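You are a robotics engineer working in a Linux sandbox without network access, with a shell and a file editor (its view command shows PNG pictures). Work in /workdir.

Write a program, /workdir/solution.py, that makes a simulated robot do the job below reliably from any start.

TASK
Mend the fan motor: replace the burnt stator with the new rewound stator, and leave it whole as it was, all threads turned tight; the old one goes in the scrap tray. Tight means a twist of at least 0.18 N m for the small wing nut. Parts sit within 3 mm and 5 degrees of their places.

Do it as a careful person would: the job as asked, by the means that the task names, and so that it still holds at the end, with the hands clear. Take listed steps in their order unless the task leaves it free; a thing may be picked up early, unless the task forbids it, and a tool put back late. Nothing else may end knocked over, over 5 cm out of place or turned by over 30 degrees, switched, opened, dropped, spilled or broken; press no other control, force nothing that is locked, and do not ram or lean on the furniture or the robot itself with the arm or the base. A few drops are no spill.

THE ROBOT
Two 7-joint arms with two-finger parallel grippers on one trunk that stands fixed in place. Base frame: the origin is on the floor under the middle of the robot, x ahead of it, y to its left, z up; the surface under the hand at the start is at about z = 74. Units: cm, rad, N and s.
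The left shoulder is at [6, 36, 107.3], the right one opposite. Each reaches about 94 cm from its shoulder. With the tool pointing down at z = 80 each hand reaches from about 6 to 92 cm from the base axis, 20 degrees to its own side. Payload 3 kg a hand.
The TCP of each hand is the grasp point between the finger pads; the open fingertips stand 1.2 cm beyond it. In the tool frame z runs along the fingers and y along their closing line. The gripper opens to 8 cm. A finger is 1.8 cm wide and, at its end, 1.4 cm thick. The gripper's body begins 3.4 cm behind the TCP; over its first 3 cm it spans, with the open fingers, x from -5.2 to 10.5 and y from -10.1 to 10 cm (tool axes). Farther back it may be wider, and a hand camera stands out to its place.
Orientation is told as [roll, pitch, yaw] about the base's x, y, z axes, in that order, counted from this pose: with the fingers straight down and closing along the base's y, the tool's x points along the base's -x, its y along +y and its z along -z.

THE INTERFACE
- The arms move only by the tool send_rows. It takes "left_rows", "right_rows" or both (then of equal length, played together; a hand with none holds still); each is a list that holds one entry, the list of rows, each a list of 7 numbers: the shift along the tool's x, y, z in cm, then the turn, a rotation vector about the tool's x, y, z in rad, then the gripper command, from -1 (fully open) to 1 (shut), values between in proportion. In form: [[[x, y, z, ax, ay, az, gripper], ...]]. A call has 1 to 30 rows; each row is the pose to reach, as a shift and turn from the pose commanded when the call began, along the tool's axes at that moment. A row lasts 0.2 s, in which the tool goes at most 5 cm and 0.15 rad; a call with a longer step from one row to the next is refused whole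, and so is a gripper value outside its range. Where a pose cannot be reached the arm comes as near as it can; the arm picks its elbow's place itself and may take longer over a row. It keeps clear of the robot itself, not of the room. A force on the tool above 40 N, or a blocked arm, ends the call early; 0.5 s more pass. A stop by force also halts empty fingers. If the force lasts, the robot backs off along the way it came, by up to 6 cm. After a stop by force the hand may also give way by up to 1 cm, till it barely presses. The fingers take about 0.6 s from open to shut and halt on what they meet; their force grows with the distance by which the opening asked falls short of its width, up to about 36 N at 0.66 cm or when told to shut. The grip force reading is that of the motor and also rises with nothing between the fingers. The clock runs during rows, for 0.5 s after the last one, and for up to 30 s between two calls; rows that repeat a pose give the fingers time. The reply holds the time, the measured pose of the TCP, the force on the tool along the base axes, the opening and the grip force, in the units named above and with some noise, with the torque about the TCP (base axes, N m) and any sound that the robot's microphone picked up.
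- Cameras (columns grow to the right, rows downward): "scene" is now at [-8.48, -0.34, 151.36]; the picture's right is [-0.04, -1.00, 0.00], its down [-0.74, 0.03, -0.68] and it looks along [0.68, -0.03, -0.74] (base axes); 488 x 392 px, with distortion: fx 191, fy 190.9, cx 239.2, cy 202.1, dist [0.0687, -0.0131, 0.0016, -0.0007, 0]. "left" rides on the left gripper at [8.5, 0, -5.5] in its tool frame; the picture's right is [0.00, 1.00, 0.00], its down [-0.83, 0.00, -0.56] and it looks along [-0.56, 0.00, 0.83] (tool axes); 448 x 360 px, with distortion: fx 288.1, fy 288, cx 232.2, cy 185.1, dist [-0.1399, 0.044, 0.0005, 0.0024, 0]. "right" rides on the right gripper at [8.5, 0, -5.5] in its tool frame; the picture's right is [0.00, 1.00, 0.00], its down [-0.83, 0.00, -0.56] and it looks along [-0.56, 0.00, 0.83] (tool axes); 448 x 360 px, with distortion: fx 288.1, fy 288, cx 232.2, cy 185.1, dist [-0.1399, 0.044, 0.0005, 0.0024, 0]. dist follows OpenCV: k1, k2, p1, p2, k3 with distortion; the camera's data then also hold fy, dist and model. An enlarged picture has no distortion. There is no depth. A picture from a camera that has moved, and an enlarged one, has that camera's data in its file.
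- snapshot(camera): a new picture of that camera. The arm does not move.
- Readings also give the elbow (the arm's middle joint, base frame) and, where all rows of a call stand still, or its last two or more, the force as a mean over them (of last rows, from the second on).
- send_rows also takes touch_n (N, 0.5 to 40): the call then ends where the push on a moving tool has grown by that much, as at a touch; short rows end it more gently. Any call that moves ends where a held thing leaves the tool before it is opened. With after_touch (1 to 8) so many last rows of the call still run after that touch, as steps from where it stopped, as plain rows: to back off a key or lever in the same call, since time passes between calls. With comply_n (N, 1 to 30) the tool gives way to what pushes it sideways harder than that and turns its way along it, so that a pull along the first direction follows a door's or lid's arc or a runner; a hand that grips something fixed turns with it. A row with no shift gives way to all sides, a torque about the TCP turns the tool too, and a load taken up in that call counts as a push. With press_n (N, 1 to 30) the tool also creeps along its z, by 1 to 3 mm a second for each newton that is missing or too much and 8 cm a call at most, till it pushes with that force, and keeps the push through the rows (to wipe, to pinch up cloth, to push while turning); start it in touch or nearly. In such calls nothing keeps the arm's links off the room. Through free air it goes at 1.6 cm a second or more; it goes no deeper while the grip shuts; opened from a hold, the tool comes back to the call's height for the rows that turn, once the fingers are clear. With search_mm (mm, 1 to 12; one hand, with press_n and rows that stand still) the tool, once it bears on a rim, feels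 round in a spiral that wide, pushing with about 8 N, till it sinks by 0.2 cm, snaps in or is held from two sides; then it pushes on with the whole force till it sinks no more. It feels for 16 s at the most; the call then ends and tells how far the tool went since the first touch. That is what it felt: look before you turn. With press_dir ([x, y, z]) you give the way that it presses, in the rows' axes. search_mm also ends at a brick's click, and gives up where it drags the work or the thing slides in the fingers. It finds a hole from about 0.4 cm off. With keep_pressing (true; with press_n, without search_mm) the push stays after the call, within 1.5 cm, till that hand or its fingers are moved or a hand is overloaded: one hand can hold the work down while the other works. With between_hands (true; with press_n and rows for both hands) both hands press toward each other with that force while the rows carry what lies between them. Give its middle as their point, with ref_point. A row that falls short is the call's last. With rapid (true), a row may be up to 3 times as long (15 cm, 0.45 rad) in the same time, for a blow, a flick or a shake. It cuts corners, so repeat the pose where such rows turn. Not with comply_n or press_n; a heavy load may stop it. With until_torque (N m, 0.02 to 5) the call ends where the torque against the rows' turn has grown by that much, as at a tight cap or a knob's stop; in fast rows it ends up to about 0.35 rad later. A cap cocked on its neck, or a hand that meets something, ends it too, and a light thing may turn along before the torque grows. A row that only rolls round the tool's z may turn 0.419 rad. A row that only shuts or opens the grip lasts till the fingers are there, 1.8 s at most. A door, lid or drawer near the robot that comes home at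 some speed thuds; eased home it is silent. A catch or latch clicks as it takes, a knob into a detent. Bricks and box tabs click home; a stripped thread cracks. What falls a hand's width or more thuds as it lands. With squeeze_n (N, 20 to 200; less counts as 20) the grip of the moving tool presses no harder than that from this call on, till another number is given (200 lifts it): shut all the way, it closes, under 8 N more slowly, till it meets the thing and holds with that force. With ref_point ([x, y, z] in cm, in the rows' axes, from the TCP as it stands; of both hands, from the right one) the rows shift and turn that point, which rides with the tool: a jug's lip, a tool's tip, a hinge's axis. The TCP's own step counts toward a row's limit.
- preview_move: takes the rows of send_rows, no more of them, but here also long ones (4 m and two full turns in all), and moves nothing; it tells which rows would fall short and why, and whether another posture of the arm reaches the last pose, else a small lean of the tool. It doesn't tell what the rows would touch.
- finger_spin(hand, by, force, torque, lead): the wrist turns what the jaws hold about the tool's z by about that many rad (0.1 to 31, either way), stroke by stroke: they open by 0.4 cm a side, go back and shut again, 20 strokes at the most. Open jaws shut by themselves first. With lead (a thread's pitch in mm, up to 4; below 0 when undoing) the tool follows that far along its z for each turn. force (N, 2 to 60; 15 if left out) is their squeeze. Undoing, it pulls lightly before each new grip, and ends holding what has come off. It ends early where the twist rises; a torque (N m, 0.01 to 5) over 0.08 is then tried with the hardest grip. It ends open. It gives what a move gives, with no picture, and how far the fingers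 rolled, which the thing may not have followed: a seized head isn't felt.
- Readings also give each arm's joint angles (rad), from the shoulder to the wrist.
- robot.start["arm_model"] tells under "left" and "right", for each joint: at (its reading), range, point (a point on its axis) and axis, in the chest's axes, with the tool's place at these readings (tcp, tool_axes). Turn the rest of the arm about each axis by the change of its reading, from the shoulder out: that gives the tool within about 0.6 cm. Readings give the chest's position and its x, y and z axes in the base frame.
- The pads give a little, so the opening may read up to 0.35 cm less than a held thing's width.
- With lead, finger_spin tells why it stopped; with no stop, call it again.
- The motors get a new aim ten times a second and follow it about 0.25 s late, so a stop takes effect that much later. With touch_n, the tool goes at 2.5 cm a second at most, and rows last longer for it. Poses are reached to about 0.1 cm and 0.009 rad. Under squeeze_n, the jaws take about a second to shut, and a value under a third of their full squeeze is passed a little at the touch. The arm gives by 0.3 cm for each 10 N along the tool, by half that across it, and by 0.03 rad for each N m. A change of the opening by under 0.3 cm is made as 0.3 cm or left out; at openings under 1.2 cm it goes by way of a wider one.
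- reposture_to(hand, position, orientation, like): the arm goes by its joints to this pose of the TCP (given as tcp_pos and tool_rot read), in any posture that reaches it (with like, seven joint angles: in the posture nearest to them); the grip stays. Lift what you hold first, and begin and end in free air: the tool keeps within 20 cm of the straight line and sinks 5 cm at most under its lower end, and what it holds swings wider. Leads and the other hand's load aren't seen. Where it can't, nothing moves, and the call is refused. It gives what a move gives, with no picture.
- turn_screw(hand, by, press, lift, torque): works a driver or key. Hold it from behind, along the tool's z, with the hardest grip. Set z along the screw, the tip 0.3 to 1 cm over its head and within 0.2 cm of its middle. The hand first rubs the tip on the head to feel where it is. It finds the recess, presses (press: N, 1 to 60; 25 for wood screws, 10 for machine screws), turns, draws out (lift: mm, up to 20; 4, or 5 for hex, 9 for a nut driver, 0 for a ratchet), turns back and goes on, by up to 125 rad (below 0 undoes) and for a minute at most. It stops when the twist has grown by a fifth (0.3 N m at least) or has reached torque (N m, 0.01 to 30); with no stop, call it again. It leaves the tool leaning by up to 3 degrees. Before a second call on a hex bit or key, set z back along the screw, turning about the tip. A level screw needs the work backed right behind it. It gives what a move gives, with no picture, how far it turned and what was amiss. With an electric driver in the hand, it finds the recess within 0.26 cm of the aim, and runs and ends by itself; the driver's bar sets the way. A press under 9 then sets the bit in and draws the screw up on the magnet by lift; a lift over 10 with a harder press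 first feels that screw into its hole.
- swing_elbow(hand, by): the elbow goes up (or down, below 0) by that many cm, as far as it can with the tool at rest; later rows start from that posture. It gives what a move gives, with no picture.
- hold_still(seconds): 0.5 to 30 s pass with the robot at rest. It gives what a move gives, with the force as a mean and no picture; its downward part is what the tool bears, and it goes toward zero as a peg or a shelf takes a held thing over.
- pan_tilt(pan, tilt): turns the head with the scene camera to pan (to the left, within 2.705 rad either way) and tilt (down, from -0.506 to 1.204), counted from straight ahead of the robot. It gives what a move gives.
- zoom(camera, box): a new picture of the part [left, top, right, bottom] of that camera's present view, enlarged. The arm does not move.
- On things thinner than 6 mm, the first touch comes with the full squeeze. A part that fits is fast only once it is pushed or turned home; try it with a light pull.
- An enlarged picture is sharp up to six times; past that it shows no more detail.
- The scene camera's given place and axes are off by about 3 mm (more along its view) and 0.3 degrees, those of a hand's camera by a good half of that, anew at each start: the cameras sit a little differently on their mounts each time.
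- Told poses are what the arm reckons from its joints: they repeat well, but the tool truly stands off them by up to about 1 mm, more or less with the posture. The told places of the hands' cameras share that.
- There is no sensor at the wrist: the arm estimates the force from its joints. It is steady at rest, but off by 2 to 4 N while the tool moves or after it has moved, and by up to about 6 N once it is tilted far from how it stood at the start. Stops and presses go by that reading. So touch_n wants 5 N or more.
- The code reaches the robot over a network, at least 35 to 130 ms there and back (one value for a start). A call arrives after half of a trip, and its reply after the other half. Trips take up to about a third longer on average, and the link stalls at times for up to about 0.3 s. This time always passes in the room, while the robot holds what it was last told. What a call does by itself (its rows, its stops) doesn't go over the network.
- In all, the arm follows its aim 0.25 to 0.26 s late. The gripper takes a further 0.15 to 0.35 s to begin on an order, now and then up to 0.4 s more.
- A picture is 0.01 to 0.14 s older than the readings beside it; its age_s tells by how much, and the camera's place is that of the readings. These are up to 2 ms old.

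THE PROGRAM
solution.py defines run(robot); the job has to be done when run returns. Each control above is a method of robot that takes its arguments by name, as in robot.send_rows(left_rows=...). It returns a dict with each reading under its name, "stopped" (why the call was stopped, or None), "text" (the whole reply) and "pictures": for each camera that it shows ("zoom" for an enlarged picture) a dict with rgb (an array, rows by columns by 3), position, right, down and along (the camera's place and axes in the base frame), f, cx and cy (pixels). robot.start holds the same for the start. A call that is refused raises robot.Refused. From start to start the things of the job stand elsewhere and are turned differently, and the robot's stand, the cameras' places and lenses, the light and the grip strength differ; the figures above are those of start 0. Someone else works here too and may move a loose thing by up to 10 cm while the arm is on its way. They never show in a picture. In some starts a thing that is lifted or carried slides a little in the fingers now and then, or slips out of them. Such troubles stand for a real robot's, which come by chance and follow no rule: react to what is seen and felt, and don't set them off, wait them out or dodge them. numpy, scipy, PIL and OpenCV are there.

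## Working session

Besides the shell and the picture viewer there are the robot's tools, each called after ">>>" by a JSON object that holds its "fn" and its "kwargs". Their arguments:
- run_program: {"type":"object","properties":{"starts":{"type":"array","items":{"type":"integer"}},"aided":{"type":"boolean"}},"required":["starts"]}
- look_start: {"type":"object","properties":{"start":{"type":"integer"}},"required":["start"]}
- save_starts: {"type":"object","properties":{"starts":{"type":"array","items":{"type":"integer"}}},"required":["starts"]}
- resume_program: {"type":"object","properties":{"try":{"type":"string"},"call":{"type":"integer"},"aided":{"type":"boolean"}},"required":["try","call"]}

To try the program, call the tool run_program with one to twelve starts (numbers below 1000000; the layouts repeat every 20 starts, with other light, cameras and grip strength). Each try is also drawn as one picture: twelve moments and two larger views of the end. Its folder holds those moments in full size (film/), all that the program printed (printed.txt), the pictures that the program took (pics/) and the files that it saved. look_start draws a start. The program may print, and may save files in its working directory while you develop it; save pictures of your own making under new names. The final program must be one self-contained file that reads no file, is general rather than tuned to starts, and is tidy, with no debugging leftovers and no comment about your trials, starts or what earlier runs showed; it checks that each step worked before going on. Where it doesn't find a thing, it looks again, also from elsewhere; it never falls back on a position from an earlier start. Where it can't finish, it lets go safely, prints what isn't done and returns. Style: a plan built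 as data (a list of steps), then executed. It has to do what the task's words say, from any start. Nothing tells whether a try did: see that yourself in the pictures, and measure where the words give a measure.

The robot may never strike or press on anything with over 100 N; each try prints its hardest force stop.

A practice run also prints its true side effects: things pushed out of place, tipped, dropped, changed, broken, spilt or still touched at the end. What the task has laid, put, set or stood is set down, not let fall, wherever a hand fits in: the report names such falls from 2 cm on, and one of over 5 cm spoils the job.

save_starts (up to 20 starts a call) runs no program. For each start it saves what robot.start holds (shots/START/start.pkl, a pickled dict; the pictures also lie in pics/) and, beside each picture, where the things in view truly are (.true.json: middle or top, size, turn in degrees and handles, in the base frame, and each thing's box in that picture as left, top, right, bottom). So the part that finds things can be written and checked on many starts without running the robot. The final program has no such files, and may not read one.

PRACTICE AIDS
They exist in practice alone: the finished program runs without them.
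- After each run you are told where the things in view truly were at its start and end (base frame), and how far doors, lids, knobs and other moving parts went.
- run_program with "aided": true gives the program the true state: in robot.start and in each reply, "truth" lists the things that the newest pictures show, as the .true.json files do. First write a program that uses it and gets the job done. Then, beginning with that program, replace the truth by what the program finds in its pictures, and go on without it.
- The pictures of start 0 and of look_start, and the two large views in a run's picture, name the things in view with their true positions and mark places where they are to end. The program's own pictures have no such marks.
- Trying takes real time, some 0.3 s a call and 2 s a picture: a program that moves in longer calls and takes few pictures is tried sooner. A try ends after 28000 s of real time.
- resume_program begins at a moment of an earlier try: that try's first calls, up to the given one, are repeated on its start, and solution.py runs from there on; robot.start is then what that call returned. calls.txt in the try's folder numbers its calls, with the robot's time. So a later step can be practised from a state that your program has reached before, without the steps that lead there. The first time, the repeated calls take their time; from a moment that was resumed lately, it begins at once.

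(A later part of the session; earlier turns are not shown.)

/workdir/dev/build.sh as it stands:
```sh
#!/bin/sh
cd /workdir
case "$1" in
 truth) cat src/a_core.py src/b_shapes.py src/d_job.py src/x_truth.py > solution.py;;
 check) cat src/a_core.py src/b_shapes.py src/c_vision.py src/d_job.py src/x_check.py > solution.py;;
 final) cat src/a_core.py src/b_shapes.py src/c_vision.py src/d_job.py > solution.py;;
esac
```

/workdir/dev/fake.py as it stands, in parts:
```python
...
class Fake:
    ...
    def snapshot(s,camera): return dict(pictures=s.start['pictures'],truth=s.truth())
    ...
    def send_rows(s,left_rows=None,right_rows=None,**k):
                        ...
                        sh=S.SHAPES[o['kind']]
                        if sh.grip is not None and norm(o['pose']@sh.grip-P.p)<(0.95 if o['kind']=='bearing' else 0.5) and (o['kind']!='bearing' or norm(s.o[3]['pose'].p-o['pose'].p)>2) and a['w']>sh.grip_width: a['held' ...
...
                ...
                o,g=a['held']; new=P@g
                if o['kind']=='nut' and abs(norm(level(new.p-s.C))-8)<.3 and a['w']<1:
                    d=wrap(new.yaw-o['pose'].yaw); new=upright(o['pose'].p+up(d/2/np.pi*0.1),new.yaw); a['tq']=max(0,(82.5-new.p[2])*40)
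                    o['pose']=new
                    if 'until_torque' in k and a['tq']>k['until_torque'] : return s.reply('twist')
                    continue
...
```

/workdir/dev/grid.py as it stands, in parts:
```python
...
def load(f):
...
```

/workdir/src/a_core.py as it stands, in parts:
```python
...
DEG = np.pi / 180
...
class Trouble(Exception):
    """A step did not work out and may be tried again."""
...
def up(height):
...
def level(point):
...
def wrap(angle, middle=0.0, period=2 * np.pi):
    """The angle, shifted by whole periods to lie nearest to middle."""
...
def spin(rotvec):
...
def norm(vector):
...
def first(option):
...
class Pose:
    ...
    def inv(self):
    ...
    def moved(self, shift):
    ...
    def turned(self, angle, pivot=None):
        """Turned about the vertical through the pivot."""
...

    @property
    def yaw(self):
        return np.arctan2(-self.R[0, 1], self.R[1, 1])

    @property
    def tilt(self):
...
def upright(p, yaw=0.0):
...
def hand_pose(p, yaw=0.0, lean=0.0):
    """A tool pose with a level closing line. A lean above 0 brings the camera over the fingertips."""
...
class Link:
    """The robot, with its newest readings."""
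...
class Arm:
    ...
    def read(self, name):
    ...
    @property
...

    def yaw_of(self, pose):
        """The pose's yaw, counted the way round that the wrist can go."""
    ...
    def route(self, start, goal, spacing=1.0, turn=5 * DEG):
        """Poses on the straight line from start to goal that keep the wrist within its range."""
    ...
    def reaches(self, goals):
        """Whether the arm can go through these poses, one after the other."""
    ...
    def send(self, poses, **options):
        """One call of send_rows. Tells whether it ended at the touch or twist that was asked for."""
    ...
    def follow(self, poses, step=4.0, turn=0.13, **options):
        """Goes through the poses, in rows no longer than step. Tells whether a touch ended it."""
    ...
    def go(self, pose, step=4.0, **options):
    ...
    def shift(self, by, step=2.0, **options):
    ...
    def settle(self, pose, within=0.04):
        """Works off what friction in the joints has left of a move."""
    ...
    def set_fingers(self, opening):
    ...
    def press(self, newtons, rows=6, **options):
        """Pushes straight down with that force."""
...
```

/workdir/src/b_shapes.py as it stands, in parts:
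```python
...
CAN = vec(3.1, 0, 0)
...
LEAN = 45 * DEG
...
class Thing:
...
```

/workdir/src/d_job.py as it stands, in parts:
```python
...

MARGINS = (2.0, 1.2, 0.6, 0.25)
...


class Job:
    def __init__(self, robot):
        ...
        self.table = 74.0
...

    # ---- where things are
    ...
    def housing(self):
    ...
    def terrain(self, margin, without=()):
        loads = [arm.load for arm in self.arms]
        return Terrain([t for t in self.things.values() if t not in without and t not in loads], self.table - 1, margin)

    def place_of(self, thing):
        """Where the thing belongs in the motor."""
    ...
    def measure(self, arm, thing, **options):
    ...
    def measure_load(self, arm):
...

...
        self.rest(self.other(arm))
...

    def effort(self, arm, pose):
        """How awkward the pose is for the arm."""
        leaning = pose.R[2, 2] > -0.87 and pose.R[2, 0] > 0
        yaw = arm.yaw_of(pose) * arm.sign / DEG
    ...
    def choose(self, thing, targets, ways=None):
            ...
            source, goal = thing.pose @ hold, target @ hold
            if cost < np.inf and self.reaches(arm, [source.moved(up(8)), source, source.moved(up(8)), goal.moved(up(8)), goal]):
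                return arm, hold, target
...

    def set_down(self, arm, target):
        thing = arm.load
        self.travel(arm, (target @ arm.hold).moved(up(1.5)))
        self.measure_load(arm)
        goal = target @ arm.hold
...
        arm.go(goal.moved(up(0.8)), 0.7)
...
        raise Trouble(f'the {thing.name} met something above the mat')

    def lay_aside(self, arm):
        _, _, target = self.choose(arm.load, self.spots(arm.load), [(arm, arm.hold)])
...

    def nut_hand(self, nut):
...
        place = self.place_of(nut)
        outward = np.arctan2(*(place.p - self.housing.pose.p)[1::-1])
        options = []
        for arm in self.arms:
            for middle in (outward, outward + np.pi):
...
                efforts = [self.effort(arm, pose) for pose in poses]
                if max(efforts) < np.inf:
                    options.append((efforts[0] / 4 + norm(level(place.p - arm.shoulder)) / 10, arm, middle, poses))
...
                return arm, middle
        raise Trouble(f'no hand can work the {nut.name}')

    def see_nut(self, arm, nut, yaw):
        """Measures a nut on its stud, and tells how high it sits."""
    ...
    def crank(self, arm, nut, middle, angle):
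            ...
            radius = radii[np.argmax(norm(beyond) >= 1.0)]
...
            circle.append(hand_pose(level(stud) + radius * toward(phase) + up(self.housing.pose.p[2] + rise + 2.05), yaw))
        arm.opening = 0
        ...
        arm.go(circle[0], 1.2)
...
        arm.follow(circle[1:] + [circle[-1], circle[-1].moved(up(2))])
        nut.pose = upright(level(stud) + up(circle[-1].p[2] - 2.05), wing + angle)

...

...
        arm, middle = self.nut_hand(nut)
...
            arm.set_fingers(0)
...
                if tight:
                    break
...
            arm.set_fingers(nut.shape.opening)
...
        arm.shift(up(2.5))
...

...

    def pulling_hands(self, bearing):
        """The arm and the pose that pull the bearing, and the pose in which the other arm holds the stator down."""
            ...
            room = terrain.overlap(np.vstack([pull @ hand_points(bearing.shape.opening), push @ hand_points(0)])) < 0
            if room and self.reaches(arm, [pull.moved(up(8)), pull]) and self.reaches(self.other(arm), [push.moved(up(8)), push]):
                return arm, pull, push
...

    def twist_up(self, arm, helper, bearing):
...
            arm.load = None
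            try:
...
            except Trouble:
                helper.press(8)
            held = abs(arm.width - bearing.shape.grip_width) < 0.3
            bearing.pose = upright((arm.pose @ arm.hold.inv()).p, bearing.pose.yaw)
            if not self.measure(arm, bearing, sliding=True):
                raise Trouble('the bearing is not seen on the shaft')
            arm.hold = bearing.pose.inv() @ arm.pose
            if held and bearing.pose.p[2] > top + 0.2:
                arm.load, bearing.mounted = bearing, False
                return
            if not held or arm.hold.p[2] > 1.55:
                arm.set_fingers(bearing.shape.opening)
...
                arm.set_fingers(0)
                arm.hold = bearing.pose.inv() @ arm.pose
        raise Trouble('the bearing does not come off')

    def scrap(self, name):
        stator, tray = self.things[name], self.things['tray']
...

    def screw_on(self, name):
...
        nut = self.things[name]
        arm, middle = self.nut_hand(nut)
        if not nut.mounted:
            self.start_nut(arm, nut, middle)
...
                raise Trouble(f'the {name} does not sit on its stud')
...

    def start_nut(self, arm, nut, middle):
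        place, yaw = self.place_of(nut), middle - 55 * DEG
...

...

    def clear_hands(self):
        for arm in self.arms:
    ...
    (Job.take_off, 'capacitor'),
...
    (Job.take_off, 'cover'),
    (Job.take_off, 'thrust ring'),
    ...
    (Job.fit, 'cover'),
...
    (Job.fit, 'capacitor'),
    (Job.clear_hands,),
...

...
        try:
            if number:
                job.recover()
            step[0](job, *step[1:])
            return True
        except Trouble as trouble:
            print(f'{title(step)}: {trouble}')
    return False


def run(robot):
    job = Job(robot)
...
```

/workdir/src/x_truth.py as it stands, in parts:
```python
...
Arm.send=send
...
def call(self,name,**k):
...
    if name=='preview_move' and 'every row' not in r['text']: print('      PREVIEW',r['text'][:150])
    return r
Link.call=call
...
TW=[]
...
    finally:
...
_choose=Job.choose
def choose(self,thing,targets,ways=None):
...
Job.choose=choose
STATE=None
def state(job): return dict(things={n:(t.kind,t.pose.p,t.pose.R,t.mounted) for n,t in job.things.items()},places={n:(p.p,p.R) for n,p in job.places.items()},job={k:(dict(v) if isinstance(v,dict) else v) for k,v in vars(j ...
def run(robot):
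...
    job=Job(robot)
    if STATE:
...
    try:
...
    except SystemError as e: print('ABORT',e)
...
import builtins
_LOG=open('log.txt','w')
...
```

```bash
cd /workdir
python3 - <<'E'
s=open('src/d_job.py').read()
def cut(a,b,new):
    global s
    i=s.index(a); j=s.index(b,i); s=s[:i]+new+s[j:]
def rep(a,b):
    global s
    assert a in s,a
    s=s.replace(a,b)
rep("        self.loose = set()\n","        self.turns = {}\n")
rep("t not in loads], self.table, margin)","t not in loads], self.table - 1, margin)")
rep('''    def effort(self''','''    def reaches(self, arm, poses):
        self.rest(self.other(arm))
        return arm.reaches(poses)

    def effort(self''')
rep("cost < np.inf and arm.reaches([source","cost < np.inf and self.reaches(arm, [source")
rep("if arm.reaches(poses):\n                return arm, middle","if self.reaches(arm, poses):\n                return arm, middle")
rep("room and arm.reaches([pull.moved(up(8)), pull]) and self.other(arm).reaches([push.moved(up(8)), push])","room and self.reaches(arm, [pull.moved(up(8)), pull]) and self.reaches(self.other(arm), [push.moved(up(8)), push])")
cut("    def set_down(self","    def lay_aside",'''    def set_down(self, arm, target):
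        thing = arm.load
        self.travel(arm, (target @ arm.hold).moved(up(1.5)))
        self.measure_load(arm)
        goal = target @ arm.hold
        goal = goal.moved(up(max(self.table + 1.45 - goal.p[2], 0)))
        arm.go(goal.moved(up(0.8)), 0.7)
        for newtons in (6, 9):
            arm.go(goal.moved(up(-0.6)), 0.2, touch_n=newtons)
            if arm.pose.p[2] < goal.p[2] + 0.35:
                return self.release(arm) or self.find(thing)
        raise Trouble(f'the {thing.name} met something above the mat')

''')
cut("    def nut_hand(self","    def see_nut",'''    def nut_hand(self, nut):
        """An arm, and the yaw at which its fingers close along the rim of the cover at that stud."""
        place = self.place_of(nut)
        outward = np.arctan2(*(place.p - self.housing.pose.p)[1::-1])
        options = []
        for arm in self.arms:
            for middle in (outward, outward + np.pi):
                poses = [self.wrench_pose(place, middle + turn) for turn in (0, -SWING, SWING)]
                efforts = [self.effort(arm, pose) for pose in poses]
                if max(efforts) < np.inf:
                    options.append((efforts[0] / 4 + norm(level(place.p - arm.shoulder)) / 10, arm, middle, poses))
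        for _, arm, middle, poses in sorted(options, key=first):
            if self.reaches(arm, poses):
                return arm, middle
        raise Trouble(f'no hand can work the {nut.name}')

''')
cut("    def clamp_nut(self","    def pulling_hands",'''    def wrench_pose(self, nut_pose, yaw):
        """The fingers flat on the wings, with the hand leaning outward so that it swings over the shaft."""
        outward = level(nut_pose.p - self.housing.pose.p)
        lean = spin(8 * DEG * np.cross(up(1), outward / norm(outward)))
        return Pose(nut_pose.p + up(1.3), lean) @ hand_pose(up(0.85), yaw)

    def wrench(self, name, angle, step, limit=np.inf):
        """Turns the nut in steps, by that angle or till the twist reaches the limit. Tells whether it did reach it."""
        nut, way = self.things[name], np.sign(angle)
        arm, middle = self.nut_hand(nut)
        self.see_nut(arm, nut, middle - way * 55 * DEG)
        idle, twists, rest = [], [], abs(angle)
        while rest > 0:
            yaw = wrap(nut.pose.yaw, middle - way * (SWING - 90 * DEG), np.pi)
            grip = self.wrench_pose(nut.pose, yaw)
            if not idle:
                for turn in (24, 16, 8, 0):
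                    arm.follow(arm.route(arm.pose, self.wrench_pose(nut.pose, yaw + way * turn * DEG).moved(up(2 + turn / 16)), 4, 8 * DEG)[1:])
                    idle.append(arm.twist)
            arm.follow(arm.route(arm.pose, grip, 0.8, 8 * DEG)[1:])
            arm.settle(grip, 0.07)
            arm.set_fingers(0)
            if not 0.15 < arm.width < 1.0:
                raise Trouble(f'the fingers do not lie flat on the {name}')
            stroke = min(rest, SWING - way * (yaw - middle))
            for turn in np.linspace(0, stroke, int(np.ceil(stroke / step - 0.01)) + 1)[1:]:
                pose = self.wrench_pose(nut.pose, yaw + way * turn)
                arm.follow(arm.route(arm.pose, pose, 1, 8 * DEG)[1:] + [pose])
                twists.append(-way * (arm.twist - np.mean(idle)))
                tight = twists[-1] > limit + 0.25 or sum(twists[-3:]) > 3 * limit
                if tight:
                    break
            nut.pose = upright(nut.pose.p, yaw + way * turn)
            self.turns[name] += way * turn / (2 * np.pi)
            arm.set_fingers(nut.shape.opening)
            rest = 0 if tight else rest - stroke
        arm.shift(up(2.5))
        return tight

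    def slacken(self, name):
        self.turns.setdefault(name, 0.0)
        self.wrench(name, 140 * DEG, 70 * DEG)

    def unscrew(self, name):
        nut = self.things[name]
        if not nut.mounted:
            return self.take_off(name)
        arm, middle = self.nut_hand(nut)
        self.see_nut(arm, nut, middle - 25 * DEG)
        for _ in range(3):
            turns = max(np.ceil(THREAD - self.turns[name]), 1)
            self.crank(arm, nut, middle, 2 * np.pi * turns + (middle + 100 * DEG - nut.pose.yaw) % np.pi)
            height = self.see_nut(arm, nut, middle + 10 * DEG)
            yaw = wrap(nut.pose.yaw + 90 * DEG, middle, np.pi)
            if height > NUT_FREE - 0.2 and abs(yaw - middle) < 60 * DEG:
                self.grasp(arm, nut, nut.pose.inv() @ hand_pose(nut.pose @ nut.shape.grip, yaw))
                self.lift(arm)
                return self.lay_aside(arm)
        raise Trouble(f'the {name} does not come up its stud')

''')
rep('''            rise = np.clip(stud[2] + PITCH * (phase - start) / (2 * np.pi) - self.housing.pose.p[2], NUT_SEAT, NUT_FREE)
''','''            rise = NUT_SEAT + PITCH * np.clip(self.turns[nut.name] + (phase - start) / (2 * np.pi), 0, THREAD)
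''')
rep('''        arm.follow(circle[1:] + [circle[-1], circle[-1].moved(up(2))])
''','''        self.turns[nut.name] = min(self.turns[nut.name] + angle / (2 * np.pi), THREAD)
        arm.follow(circle[1:] + [circle[-1], circle[-1].moved(up(2))])
''')
cut("    def twist_up(self","    def scrap",'''    def twist_up(self, arm, helper, bearing):
        top, axis, yaw = self.housing.pose.p[2] + bearing.shape.entry, level(arm.pose.p), arm.pose.yaw
        for _ in range(20):
            start = hand_pose(axis + up(arm.pose.p[2]), yaw, LEAN)
            rise = 0.05 if bearing.pose.p[2] < top - 0.3 else 0.1
            arm.load = None
            try:
                arm.send([start.moved(up(rise * k)).turned(8.2 * DEG * np.sin(k * np.pi / 2)) for k in range(1, 25)])
            except Trouble:
                helper.press(8)
            held = abs(arm.width - bearing.shape.grip_width) < 0.3
            bearing.pose = upright((arm.pose @ arm.hold.inv()).p, bearing.pose.yaw)
            if not self.measure(arm, bearing, sliding=True):
                raise Trouble('the bearing is not seen on the shaft')
            arm.hold = bearing.pose.inv() @ arm.pose
            if held and bearing.pose.p[2] > top + 0.2:
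                arm.load, bearing.mounted = bearing, False
                return
            if not held or arm.hold.p[2] > 1.55:
                arm.set_fingers(bearing.shape.opening)
                axis = level(bearing.pose.p)
                arm.settle(hand_pose(axis + up(bearing.pose.p[2] + 1.05), yaw, LEAN), 0.1)
                arm.set_fingers(0)
                arm.hold = bearing.pose.inv() @ arm.pose
        raise Trouble('the bearing does not come off')

''')
cut("    def screw_on(self","    def start_nut",'''    def screw_on(self, name):
        """Puts the nut on and runs it down to just above the cover."""
        nut = self.things[name]
        arm, middle = self.nut_hand(nut)
        if not nut.mounted:
            self.start_nut(arm, nut, middle)
        if self.turns[name] > 1:
            if abs(self.see_nut(arm, nut, middle - 55 * DEG) - NUT_FREE) > 0.2:
                raise Trouble(f'the {name} does not sit on its stud')
            self.crank(arm, nut, middle, -2 * np.pi * (self.turns[name] - 0.5))
        self.wrench(name, -2 * np.pi * max(self.turns[name] - 0.03, 0.02), 25 * DEG, 0.2)

''')
cut("    def twist(self","    def clear_hands",'''    def tighten(self, name):
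        if not self.wrench(name, -6 * np.pi, 6 * DEG, 0.3):
            raise Trouble(f'the {name} does not come tight')

''')
rep("    (Job.unscrew, 'third nut'),\n    (Job.unscrew, 'first nut'),\n    (Job.unscrew, 'second nut'),\n","    *[(Job.slacken, nut) for nut in NUTS[::-1]],\n    *[(Job.unscrew, nut) for nut in NUTS],\n")
rep("    (Job.screw_on, 'second nut'),\n    (Job.screw_on, 'first nut'),\n    (Job.screw_on, 'third nut'),\n","    *[(Job.screw_on, nut) for nut in NUTS[::-1]],\n    *[(Job.tighten, nut) for nut in NUTS + NUTS[::-1]],\n")
rep("MARGINS = (2.0, 1.2, 0.6, 0.25)\n","MARGINS = (2.0, 1.2, 0.6, 0.25)\nNUTS = ('third nut', 'first nut', 'second nut')\nSWING = 95 * DEG\n")
cut("def attempt(job","def run(robot)",'''def attempt(job, step, tries=5):
    for number in range(tries):
        try:
            if number:
                job.recover()
            step[0](job, *step[1:])
            return True
        except Trouble as trouble:
            print(f'{title(step)}: {trouble}')
    return False


''')
rep("leaning = pose.R[2, 2] > -0.87 and pose.R[2, 0] > 0","leaning = pose.R[2, 2] > -0.87 and pose.R[2, 0] > 0")
open('src/d_job.py','w').write(s)
s=open('src/b_shapes.py').read()
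rep("NUT_SEAT, NUT_FREE, PITCH = 8.5, 9.1, 0.1","NUT_SEAT, NUT_FREE, PITCH, THREAD = 8.5, 9.1, 0.1, 6.0")
open('src/b_shapes.py','w').write(s)
s=open('src/a_core.py').read()
rep('''    def yaw_of(self''','''    @property
    def twist(self):
        return self.read('ft_torque')[2]

    def yaw_of(self''')
open('src/a_core.py','w').write(s)
s=open('src/x_truth.py').read()
cut("_twist=Job.twist","_choose=Job.choose",'''_wrench=Job.wrench
TW=[]
def twist(self):
    r=self.link.readings; n=[t for t in r.get('truth',[]) if 'nut' in t['name'] and norm(self.pose.p-t['centre'])<4]
    TW.append(f"{self.pose.yaw/DEG:.0f}/{(n[0]['yaw']+90) if n else np.nan:.0f}:{self.read('ft_torque')[2]:.2f}"+(f"w{self.width}" if 0.6<self.width<4 else ''))
    return self.read('ft_torque')[2]
Arm.twist=property(twist)
def wrench(self,*a):
    try: return _wrench(self,*a)
    finally:
        c=[(t['name'][:9],t['centre'],t['yaw'],t['tilt']) for t in self.link.readings.get('truth',[]) if t['name'] in('top cover',)]
        print('   WRENCH',a[0],round(self.turns[a[0]],2),' '.join(TW),c); TW.clear()
Job.wrench=wrench
''')
rep("    r=_call(self,name,**k)\n","    NC[0]+=1; r=_call(self,name,**k)\n")
rep("_call=Link.call\n","_call=Link.call; NC=[0]\n")
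cut("_run=run","import builtins",'''STATE=None
def state(job): return dict(things={n:(t.kind,t.pose.p,t.pose.R,t.mounted) for n,t in job.things.items()},places={n:(p.p,p.R) for n,p in job.places.items()},job={k:(dict(v) if isinstance(v,dict) else v) for k,v in vars(job).items() if k in('turns','table')},eyes=pickle.dumps({k:v for k,v in vars(job.eyes).items() if k in('edge',)}),opening=[a.opening for a in job.arms],calls=NC[0])
def run(robot):
    STATES={}; SEEN.clear(); begin=0
    if STATE and 'left' not in robot.start.get('pictures',{}) or STATE and 'right' not in robot.start['pictures']:
        robot.start['pictures']={h:robot.snapshot(camera=h)['pictures'][h] for h in('left','right','scene')}
    job=Job(robot)
    if STATE:
        begin=STATE['step']; job.things={n:Thing(n,k,Pose(p,R),m) for n,(k,p,R,m) in STATE['things'].items()}; job.places={n:Pose(*v) for n,v in STATE['places'].items()}
        vars(job).update(STATE['job']); vars(job.eyes).update(pickle.loads(STATE['eyes']))
        for a,o in zip(job.arms,STATE['opening']): a.opening=o
    try:
        for number,step in list(enumerate(PLAN))[begin:]:
            STATES[number]=dict(state(job),step=number)
            if not attempt(job,step): print('Not done: '+title(step)); break
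            print(f"done: {number} {title(step)} t={job.link.readings['clock']} calls={NC[0]}")
    except SystemError as e: print('ABORT',e)
    finally: pickle.dump(dict(looks=LOOKS,start=robot.start),open('looks.pkl','wb')); pickle.dump(STATES,open('states.pkl','wb'))
''')
open('src/x_truth.py','w').write(s)
E
cat > dev/resume.py <<'E'
"""resume.py run step: append that run's job state to solution.py"""
import sys,pickle,base64
S=pickle.load(open(f'/workdir/runs/{sys.argv[1]}/states.pkl','rb'))[int(sys.argv[2])]
open('/workdir/solution.py','a').write(f"\nimport base64\nSTATE=pickle.loads(base64.b64decode({base64.b64encode(pickle.dumps(S))!r}))\n")
print('call',S['calls'])
E
sed -i "s/if sh.grip is not None and norm(o\['pose'\]@sh.grip-P.p)<(0.95 if o\['kind'\]=='bearing' else 0.5) and (o\['kind'\]!='bearing' or norm(s.o\[3\]\['pose'\].p-o\['pose'\].p)>2) and a\['w'\]>sh.grip_width: a\['held'\]=(o,P.inv()@o\['pose'\]); want=sh.grip_width/&\n                        if a['held'] and a['held'][0] is o and o['kind']=='nut' and abs(wrap(o['pose'].yaw-P.yaw,0,np.pi))<0.5: want=0.52/; s/new.p\[2\]<82.7 and new.p\[2\]>82:/a['w']<1:/; s/new=Pose(o\['pose'\].p+up(d\/2\/np.pi\*0.1),new.R)/new=upright(o['pose'].p+up(d\/2\/np.pi*0.1),new.yaw)/" dev/fake.py
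dev/build.sh truth; cd /tmp/fk; python3 /workdir/dev/fake.py 1 10 18; grep -E -v '^   (see|choose|   )|^done' log.txt | cut -c1-200 | head -18
```

```text
('Not done: unscrew first nut',)
1 time 249 calls 142
('Not done: unscrew first nut',)
10 time 256 calls 142
('Not done: unscrew first nut',)
18 time 251 calls 143
START 1
   WRENCH second nut 0.39 -66/nan:0.00 -74/nan:0.00 -82/nan:0.00 -90/nan:0.00 -28/nan:0.00 35/nan:0.00 -130/nan:0.00 []
   WRENCH first nut 0.39 -66/nan:0.00 -74/nan:0.00 -82/nan:0.00 -90/nan:0.00 -20/nan:0.00 50/nan:0.00 []
   WRENCH third nut 0.39 114/nan:0.00 106/nan:0.00 98/nan:0.00 90/nan:0.00 155/nan:0.00 13/nan:0.00 50/nan:0.00 []
unscrew first nut: the fingers missed the first nut
unscrew first nut: the fingers missed the first nut
unscrew first nut: the fingers missed the first nut
unscrew first nut: the fingers missed the first nut
unscrew first nut: the fingers missed the first nut
Not done: unscrew first nut
START 10
   WRENCH second nut 0.39 -66/nan:0.00 -74/nan:0.00 -82/nan:0.00 -90/nan:0.00 -28/nan:0.00 35/nan:0.00 -130/nan:0.00 []
   WRENCH first nut 0.39 -66/nan:0.00 -74/nan:0.00 -82/nan:0.00 -90/nan:0.00 -20/nan:0.00 50/nan:0.00 []
   WRENCH third nut 0.39 114/nan:0.00 106/nan:0.00 98/nan:0.00 90/nan:0.00 155/nan:0.00 13/nan:0.00 50/nan:0.00 []
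unscrew first nut: the fingers missed the first nut
unscrew first nut: the fingers missed the first nut
unscrew first nut: the fingers missed the first nut
unscrew first nut: the fingers missed the first nut
```

```bash
cd /tmp/fk; grep -A12 'done: 5' log.txt | head -14 | cut -c1-160; grep -n "want=0.52" /workdir/dev/fake.py | cut -c1-220
```

```text
done: 5 unscrew third nut t=150.4 calls=113
   see 160.0 l first nut [56.18 10.12 82.54] yaw 49 tilt 15 d=[-0.32  0.12  0.04] w=4.6 F=[0. 0. 0.]
   see 182.4 l first nut [56.18 10.12 83.1 ] yaw 100 tilt 15 d=[0. 0. 0.] w=4.6 F=[0. 0. 0.]
      184.4 l [('touch_n', 12)] p=[56.18358792 10.11629637 85.35      ] yaw=10.0 F=[0. 0. 0.] Tz=0 w=4.6 
unscrew first nut: the fingers missed the first nut
   see 189.1 l first nut [56.18 10.12 83.1 ] yaw 100 tilt 15 d=[0. 0. 0.] w=4.6 F=[0. 0. 0.]
   see 198.3 l first nut [56.18 10.12 83.1 ] yaw -80 tilt 15 d=[0. 0. 0.] w=4.6 F=[0. 0. 0.]
      200.3 l [('touch_n', 12)] p=[56.18358792 10.11629637 85.35      ] yaw=10.0 F=[0. 0. 0.] Tz=0 w=4.6 
unscrew first nut: the fingers missed the first nut
   see 205.0 l first nut [56.18 10.12 83.1 ] yaw -80 tilt 15 d=[0. 0. 0.] w=4.6 F=[0. 0. 0.]
   see 214.2 l first nut [56.18 10.12 83.1 ] yaw -80 tilt 15 d=[0. 0. 0.] w=4.6 F=[0. 0. 0.]
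      216.2 l [('touch_n', 12)] p=[56.18358792 10.11629637 85.35      ] yaw=10.0 F=[0. 0. 0.] Tz=0 w=4.6 
unscrew first nut: the fingers missed the first nut
--
62:                        if a['held'] and a['held'][0] is o and o['kind']=='nut' and abs(wrap(o['pose'].yaw-P.yaw,0,np.pi))<0.5: want=0.52
```

```bash
cd /workdir; python3 - <<'E'
s=open('dev/fake.py').read()
i=s.index("                if o['kind']=='nut' and abs(norm(level(new.p-s.C))-8)"); j=s.index("                    o['pose']=new\n",i)
s=s[:i]+"""                if o['kind']=='nut' and a['w']<1:
                    d=wrap(P.yaw-o['pose'].yaw,0,np.pi); new=upright(o['pose'].p+up(d/2/np.pi*0.1),o['pose'].yaw+d); a['tq']=max(0,(82.5-new.p[2])*40)
"""+s[j:]
open('dev/fake.py','w').write(s)
E
sed -i 's/self.wrench(name, 140 \* DEG, 70 \* DEG)/self.wrench(name, 120 * DEG, 60 * DEG)/' src/d_job.py
dev/build.sh truth; cd /tmp/fk; python3 /workdir/dev/fake.py 1 10 18; grep -E -v '^   (see|choose|   )|^done' log.txt | cut -c1-200 | sed 's/nan//g' | head -16
```

```text
1 time 890 calls 500
10 time 903 calls 501
18 time 892 calls 504
START 1
   WRENCH second nut 0.33 -66/:0.00 -74/:0.00 -82/:0.00 -90/:0.00 -30/:0.00 30/:0.00 []
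   WRENCH first nut 0.33 -66/:0.00 -74/:0.00 -82/:0.00 -90/:0.00 -30/:0.00 30/:0.00 []
   WRENCH third nut 0.33 114/:0.00 106/:0.00 98/:0.00 90/:0.00 122/:0.00 155/:0.00 30/:0.00 []
   WRENCH second nut 0.03 -49/:0.00 -41/:0.00 -33/:0.00 -25/:0.00 -47/:0.00 -68/:0.00 -90/:0.00 -111/:0.00 -133/:0.00 -155/:0.00 5/:0.00 -14/:0.00 []
   WRENCH first nut 0.03 11/:0.00 19/:0.00 27/:0.00 35/:0.00 13/:0.00 -8/:0.00 -30/:0.00 -51/:0.00 -73/:0.00 -95/:0.00 65/:0.00 46/:0.00 []
   WRENCH third nut 0.03 71/:0.00 79/:0.00 87/:0.00 95/:0.00 73/:0.00 52/:0.00 30/:0.00 9/:0.00 -13/:0.00 -35/:0.00 125/:0.00 106/:0.00 []
   WRENCH third nut -0.1 81/:0.00 89/:0.00 97/:0.00 105/:0.00 99/:0.00 94/:0.02 88/:0.08 82/:0.15 76/:0.21 70/:0.27 64/:0.34 59/:0.40 []
   WRENCH first nut -0.1 21/:0.00 29/:0.00 37/:0.00 45/:0.00 39/:0.00 34/:0.02 28/:0.08 22/:0.15 16/:0.21 10/:0.27 4/:0.34 -1/:0.40 []
   WRENCH second nut -0.1 -39/:0.00 -31/:0.00 -23/:0.00 -15/:0.00 -21/:0.00 -26/:0.02 -32/:0.08 -38/:0.15 -44/:0.21 -50/:0.27 -56/:0.34 -61/:0.40 []
   WRENCH second nut -0.13 -85/:0.00 -77/:0.00 -69/:0.00 -61/:0.00 -67/:0.47 -73/:0.53 []
   WRENCH first nut -0.13 -25/:0.00 -17/:0.00 -9/:0.00 -1/:0.00 -7/:0.47 -13/:0.53 []
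   WRENCH third nut -0.13 35/:0.00 43/:0.00 51/:0.00 59/:0.00 53/:0.47 47/:0.53 []
START 10
   WRENCH second nut 0.33 -66/:0.00 -74/:0.00 -82/:0.00 -90/:0.00 -30/:0.00 30/:0.00 []
   WRENCH first nut 0.33 -66/:0.00 -74/:0.00 -82/:0.00 -90/:0.00 -30/:0.00 30/:0.00 []
```

>>> {"fn": "run_program", "kwargs": {"starts": [1,8,10,14,18,7], "aided": true}}

```text
start 1: the program ran to its end; ended at 725 s after 629 calls; force stops 13, the hardest at 40 N; side effects: fm bearing is still touched; picture: runs/026_start1/film.png
truly, at the start (base frame, cm): rewound stator middle [40.8, 31.5, 79.8], turned -179.0 degrees; top cover middle [49.5, 10.0, 81.7], turned -90.0 degrees; clip-on capacitor middle [47.6, 8.5, 86.8], turned -120.0 degrees; small wing nut middle [56.5, 10.0, 83.4], turned -90.0 degrees; small wing nut middle [44.5, 16.9, 83.4], turned -90.0 degrees; small wing nut middle [44.5, 3.1, 83.4], turned -90.0 degrees; burnt stator middle [48.5, 10.0, 82.8], turned -90.0 degrees; scrap top [53.5, -22.0, 74.4], turned -90.0 degrees; scrap tray middle [53.5, -22.0, 75.5], turned -90.0 degrees; motor housing middle [48.5, 10.0, 80.0], turned -90.0 degrees; stator rest block middle [53.5, 40.0, 75.3], turned -90.0 degrees; motor leaflet middle [79.1, 0.7, 87.3], turned -99.0 degrees
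truly, at the end (base frame, cm): rewound stator middle [40.8, 31.5, 79.8], turned -179.0 degrees; upper bearing middle [48.4, 9.7, 87.5], turned -82.0 degrees; thrust ring middle [31.4, 37.5, 74.3], turned -88.0 degrees; top cover middle [36.4, -12.4, 76.5], turned -88.0 degrees; clip-on capacitor middle [36.4, 21.0, 76.6], turned -60.0 degrees; small wing nut middle [33.5, 12.5, 74.9], turned 98.0 degrees; small wing nut middle [31.5, 20.0, 74.9], turned 63.0 degrees; small wing nut middle [35.5, 0.0, 74.9], turned 152.0 degrees; burnt stator middle [48.5, 9.9, 82.9], turned -58.0 degrees; scrap top [53.5, -22.0, 74.4], turned -90.0 degrees; motor housing middle [48.5, 10.0, 80.0], turned -88.0 degrees; scrap tray middle [53.5, -22.0, 75.5], turned -90.0 degrees; motor leaflet middle [79.1, 0.7, 87.3], turned -99.0 degrees; stator rest block middle [53.5, 40.0, 75.3], turned -90.0 degrees
('Not done: pull off bearing',)

start 8: the program ran to its end; ended at 1698 s after 1390 calls; force stops 15, the hardest at 48 N; side effects: none; picture: runs/026_start8/film.png
truly, at the start (base frame, cm): rewound stator middle [47.3, 26.4, 79.8], turned 179.0 degrees; top cover middle [44.4, 10.0, 81.7], turned -90.0 degrees; clip-on capacitor middle [42.6, 8.5, 86.8], turned -120.0 degrees; small wing nut middle [51.5, 10.0, 83.4], turned -90.0 degrees; small wing nut middle [39.5, 16.9, 83.4], turned -90.0 degrees; small wing nut middle [39.5, 3.1, 83.4], turned -90.0 degrees; burnt stator middle [43.5, 10.0, 82.8], turned -90.0 degrees; scrap top [48.5, -22.0, 74.4], turned -90.0 degrees; stator rest block middle [48.5, 40.0, 75.3], turned -90.0 degrees; motor housing middle [43.5, 10.0, 80.0], turned -90.0 degrees; motor leaflet middle [68.4, 17.3, 87.3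], turned -100.0 degrees; scrap tray middle [48.5, -22.0, 75.5], turned -90.0 degrees
truly, at the end (base frame, cm): rewound stator middle [43.2, 10.2, 82.8], turned 178.0 degrees; top cover middle [44.2, 10.0, 81.7], turned -99.0 degrees; clip-on capacitor middle [42.1, 8.8, 86.8], turned -130.0 degrees; small wing nut middle [40.4, 17.6, 83.4], turned -63.0 degrees; small wing nut middle [38.2, 3.9, 83.4], turned 58.0 degrees; burnt stator middle [48.5, -22.0, 80.2], turned -90.0 degrees; scrap top [48.5, -22.0, 74.4], turned -90.0 degrees; stator rest block middle [48.5, 40.0, 75.3], turned -90.0 degrees; scrap tray middle [48.5, -22.0, 75.5], turned -90.0 degrees; motor housing middle [43.2, 10.2, 80.0], turned -99.0 degrees; motor leaflet middle [68.4, 17.3, 87.3], turned -100.0 degrees

start 10: the program ran to its end; ended at 1031 s after 849 calls; force stops 7, the hardest at 40 N; side effects: fm bearing is still touched; picture: runs/026_start10/film.png
truly, at the start (base frame, cm): rewound stator middle [76.2, 29.0, 81.7], turned -108.0 degrees; top cover middle [64.5, 10.0, 81.7], turned -90.0 degrees; clip-on capacitor middle [62.6, 8.5, 86.8], turned -120.0 degrees; small wing nut middle [71.5, 10.0, 83.4], turned -90.0 degrees; small wing nut middle [59.5, 16.9, 83.4], turned -90.0 degrees; small wing nut middle [59.5, 3.1, 83.4], turned -90.0 degrees; burnt stator middle [63.5, 10.0, 82.8], turned -90.0 degrees; scrap top [68.5, -22.0, 74.4], turned -90.0 degrees; scrap tray middle [68.5, -22.0, 75.5], turned -90.0 degrees; stator rest block middle [76.2, 29.0, 75.3], turned -108.0 degrees; motor housing middle [63.5, 10.0, 80.0], turned -90.0 degrees
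truly, at the end (base frame, cm): rewound stator middle [63.8, 10.1, 82.8], turned -114.0 degrees; upper bearing middle [63.8, 10.0, 81.7], turned -84.0 degrees; thrust ring middle [48.6, -5.0, 74.3], turned -83.0 degrees; top cover middle [51.4, 42.5, 76.5], turned -84.0 degrees; clip-on capacitor middle [51.4, 23.5, 76.6], turned -60.0 degrees; small wing nut middle [48.5, 9.9, 74.9], turned 100.0 degrees; small wing nut middle [50.5, 29.9, 74.9], turned 31.0 degrees; burnt stator middle [68.5, -22.1, 80.2], turned -90.0 degrees; scrap top [68.5, -22.0, 74.4], turned -90.0 degrees; motor housing middle [63.8, 10.1, 80.0], turned -84.0 degrees; stator rest block middle [76.1, 29.0, 75.3], turned -108.0 degrees; motor leaflet middle [95.8, 16.7, 87.3], turned -95.0 degrees; scrap tray middle [68.5, -22.0, 75.5], turned -90.0 degrees
('Not done: push on bearing',)

start 14: the program ran to its end; ended at 706 s after 629 calls; force stops 5, the hardest at 43 N; side effects: fm bearing is still touched; picture: runs/026_start14/film.png
truly, at the start (base frame, cm): rewound stator middle [66.6, 11.9, 79.8], turned -105.0 degrees; top cover middle [59.4, -5.0, 81.7], turned -90.0 degrees; clip-on capacitor middle [57.6, -6.5, 86.8], turned -120.0 degrees; small wing nut middle [66.5, -5.0, 83.4], turned -90.0 degrees; small wing nut middle [54.5, 1.9, 83.4], turned -90.0 degrees; small wing nut middle [54.5, -11.9, 83.4], turned -90.0 degrees; burnt stator middle [58.5, -5.0, 82.8], turned -90.0 degrees; scrap top [63.5, -37.0, 74.4], turned -90.0 degrees; motor housing middle [58.5, -5.0, 80.0], turned -90.0 degrees; scrap tray middle [63.5, -37.0, 75.5], turned -90.0 degrees; stator rest block middle [63.5, 25.0, 75.3], turned -90.0 degrees
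truly, at the end (base frame, cm): rewound stator middle [66.6, 11.9, 79.8], turned -105.0 degrees; upper bearing middle [58.3, -5.1, 82.2], turned -82.0 degrees; thrust ring middle [45.6, 17.5, 74.3], turned -89.0 degrees; top cover middle [46.3, -27.5, 76.5], turned -89.0 degrees; clip-on capacitor middle [45.4, 10.8, 76.6], turned -91.0 degrees; small wing nut middle [43.5, -7.4, 74.9], turned 99.0 degrees; small wing nut middle [45.6, 2.5, 74.9], turned 29.0 degrees; small wing nut middle [45.6, -15.0, 74.9], turned 156.0 degrees; burnt stator middle [58.3, -5.1, 82.9], turned -81.0 degrees; scrap top [63.5, -37.0, 74.4], turned -90.0 degrees; motor housing middle [58.3, -5.1, 80.0], turned -89.0 degrees; scrap tray middle [63.5, -37.0, 75.5], turned -90.0 degrees; stator rest block middle [63.5, 25.0, 75.3], turned -90.0 degrees; motor leaflet middle [89.4, 3.6, 87.3], turned -93.0 degrees
('Not done: pull off bearing',)

start 18: the program ran to its end; ended at 816 s after 638 calls; force stops 14, the hardest at 40 N; side effects: fm bearing is still touched; picture: runs/026_start18/film.png
truly, at the start (base frame, cm): rewound stator middle [64.9, 7.2, 79.8], turned 164.0 degrees; top cover middle [54.4, -10.0, 81.7], turned -90.0 degrees; clip-on capacitor middle [52.6, -11.5, 86.8], turned -120.0 degrees; small wing nut middle [61.5, -10.0, 83.4], turned -90.0 degrees; small wing nut middle [49.5, -3.1, 83.4], turned -90.0 degrees; small wing nut middle [49.5, -16.9, 83.4], turned -90.0 degrees; burnt stator middle [53.5, -10.0, 82.8], turned -90.0 degrees; scrap top [58.5, -42.0, 74.4], turned -90.0 degrees; scrap tray middle [58.5, -42.0, 75.5], turned -90.0 degrees; stator rest block middle [58.5, 20.0, 75.3], turned -90.0 degrees; motor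 housing middle [53.5, -10.0, 80.0], turned -90.0 degrees; motor leaflet middle [85.1, -13.4, 87.3], turned -89.0 degrees
truly, at the end (base frame, cm): rewound stator middle [64.9, 7.2, 79.8], turned 164.0 degrees; upper bearing middle [53.4, -10.0, 84.5], turned -78.0 degrees; thrust ring middle [38.6, 14.9, 74.3], turned -88.0 degrees; top cover middle [41.4, -32.4, 76.5], turned -87.0 degrees; clip-on capacitor middle [41.3, 3.6, 76.6], turned -60.0 degrees; small wing nut middle [38.4, -12.5, 74.9], turned 100.0 degrees; small wing nut middle [40.5, 10.0, 74.9], turned 36.0 degrees; small wing nut middle [40.5, -20.0, 74.9], turned 149.0 degrees; burnt stator middle [53.4, -9.9, 82.9], turned -44.0 degrees; scrap top [58.5, -42.0, 74.4], turned -90.0 degrees; motor housing middle [53.5, -9.8, 80.0], turned -87.0 degrees; scrap tray middle [58.5, -42.0, 75.5], turned -90.0 degrees; motor leaflet middle [85.1, -13.4, 87.3], turned -89.0 degrees; stator rest block middle [58.5, 20.0, 75.3], turned -90.0 degrees
('Not done: pull off bearing',)

start 7: the program ran to its end; ended at 670 s after 521 calls; force stops 11, the hardest at 45 N; side effects: fm bearing is still touched; picture: runs/026_start7/film.png
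truly, at the start (base frame, cm): rewound stator middle [57.3, 24.8, 81.7], turned -98.0 degrees; top cover middle [64.5, 5.0, 81.7], turned -90.0 degrees; clip-on capacitor middle [62.6, 3.5, 86.8], turned -120.0 degrees; small wing nut middle [71.5, 5.0, 83.4], turned -90.0 degrees; small wing nut middle [59.5, 11.9, 83.4], turned -90.0 degrees; small wing nut middle [59.5, -1.9, 83.4], turned -90.0 degrees; burnt stator middle [63.5, 5.0, 82.8], turned -90.0 degrees; scrap top [68.5, -27.0, 74.4], turned -90.0 degrees; stator rest block middle [57.3, 24.8, 75.3], turned -98.0 degrees; motor housing middle [63.5, 5.0, 80.0], turned -90.0 degrees; scrap tray middle [68.5, -27.0, 75.5], turned -90.0 degrees
truly, at the end (base frame, cm): rewound stator middle [57.3, 24.8, 81.7], turned -98.0 degrees; upper bearing middle [63.4, 4.9, 84.2], turned -78.0 degrees; thrust ring middle [46.6, -20.0, 74.3], turned -88.0 degrees; top cover middle [51.5, 40.1, 76.5], turned -88.0 degrees; clip-on capacitor middle [50.5, -6.8, 76.6], turned -90.0 degrees; small wing nut middle [48.5, 12.5, 74.9], turned 99.0 degrees; small wing nut middle [48.5, 5.0, 74.9], turned 67.0 degrees; burnt stator middle [63.4, 4.9, 82.9], turned -73.0 degrees; scrap top [68.5, -27.0, 74.4], turned -90.0 degrees; motor housing middle [63.4, 5.1, 80.0], turned -88.0 degrees; stator rest block middle [57.3, 24.8, 75.3], turned -98.0 degrees; scrap tray middle [68.5, -27.0, 75.5], turned -90.0 degrees; motor leaflet middle [94.7, 10.2, 87.3], turned -95.0 degrees
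('Not done: pull off bearing',)
```

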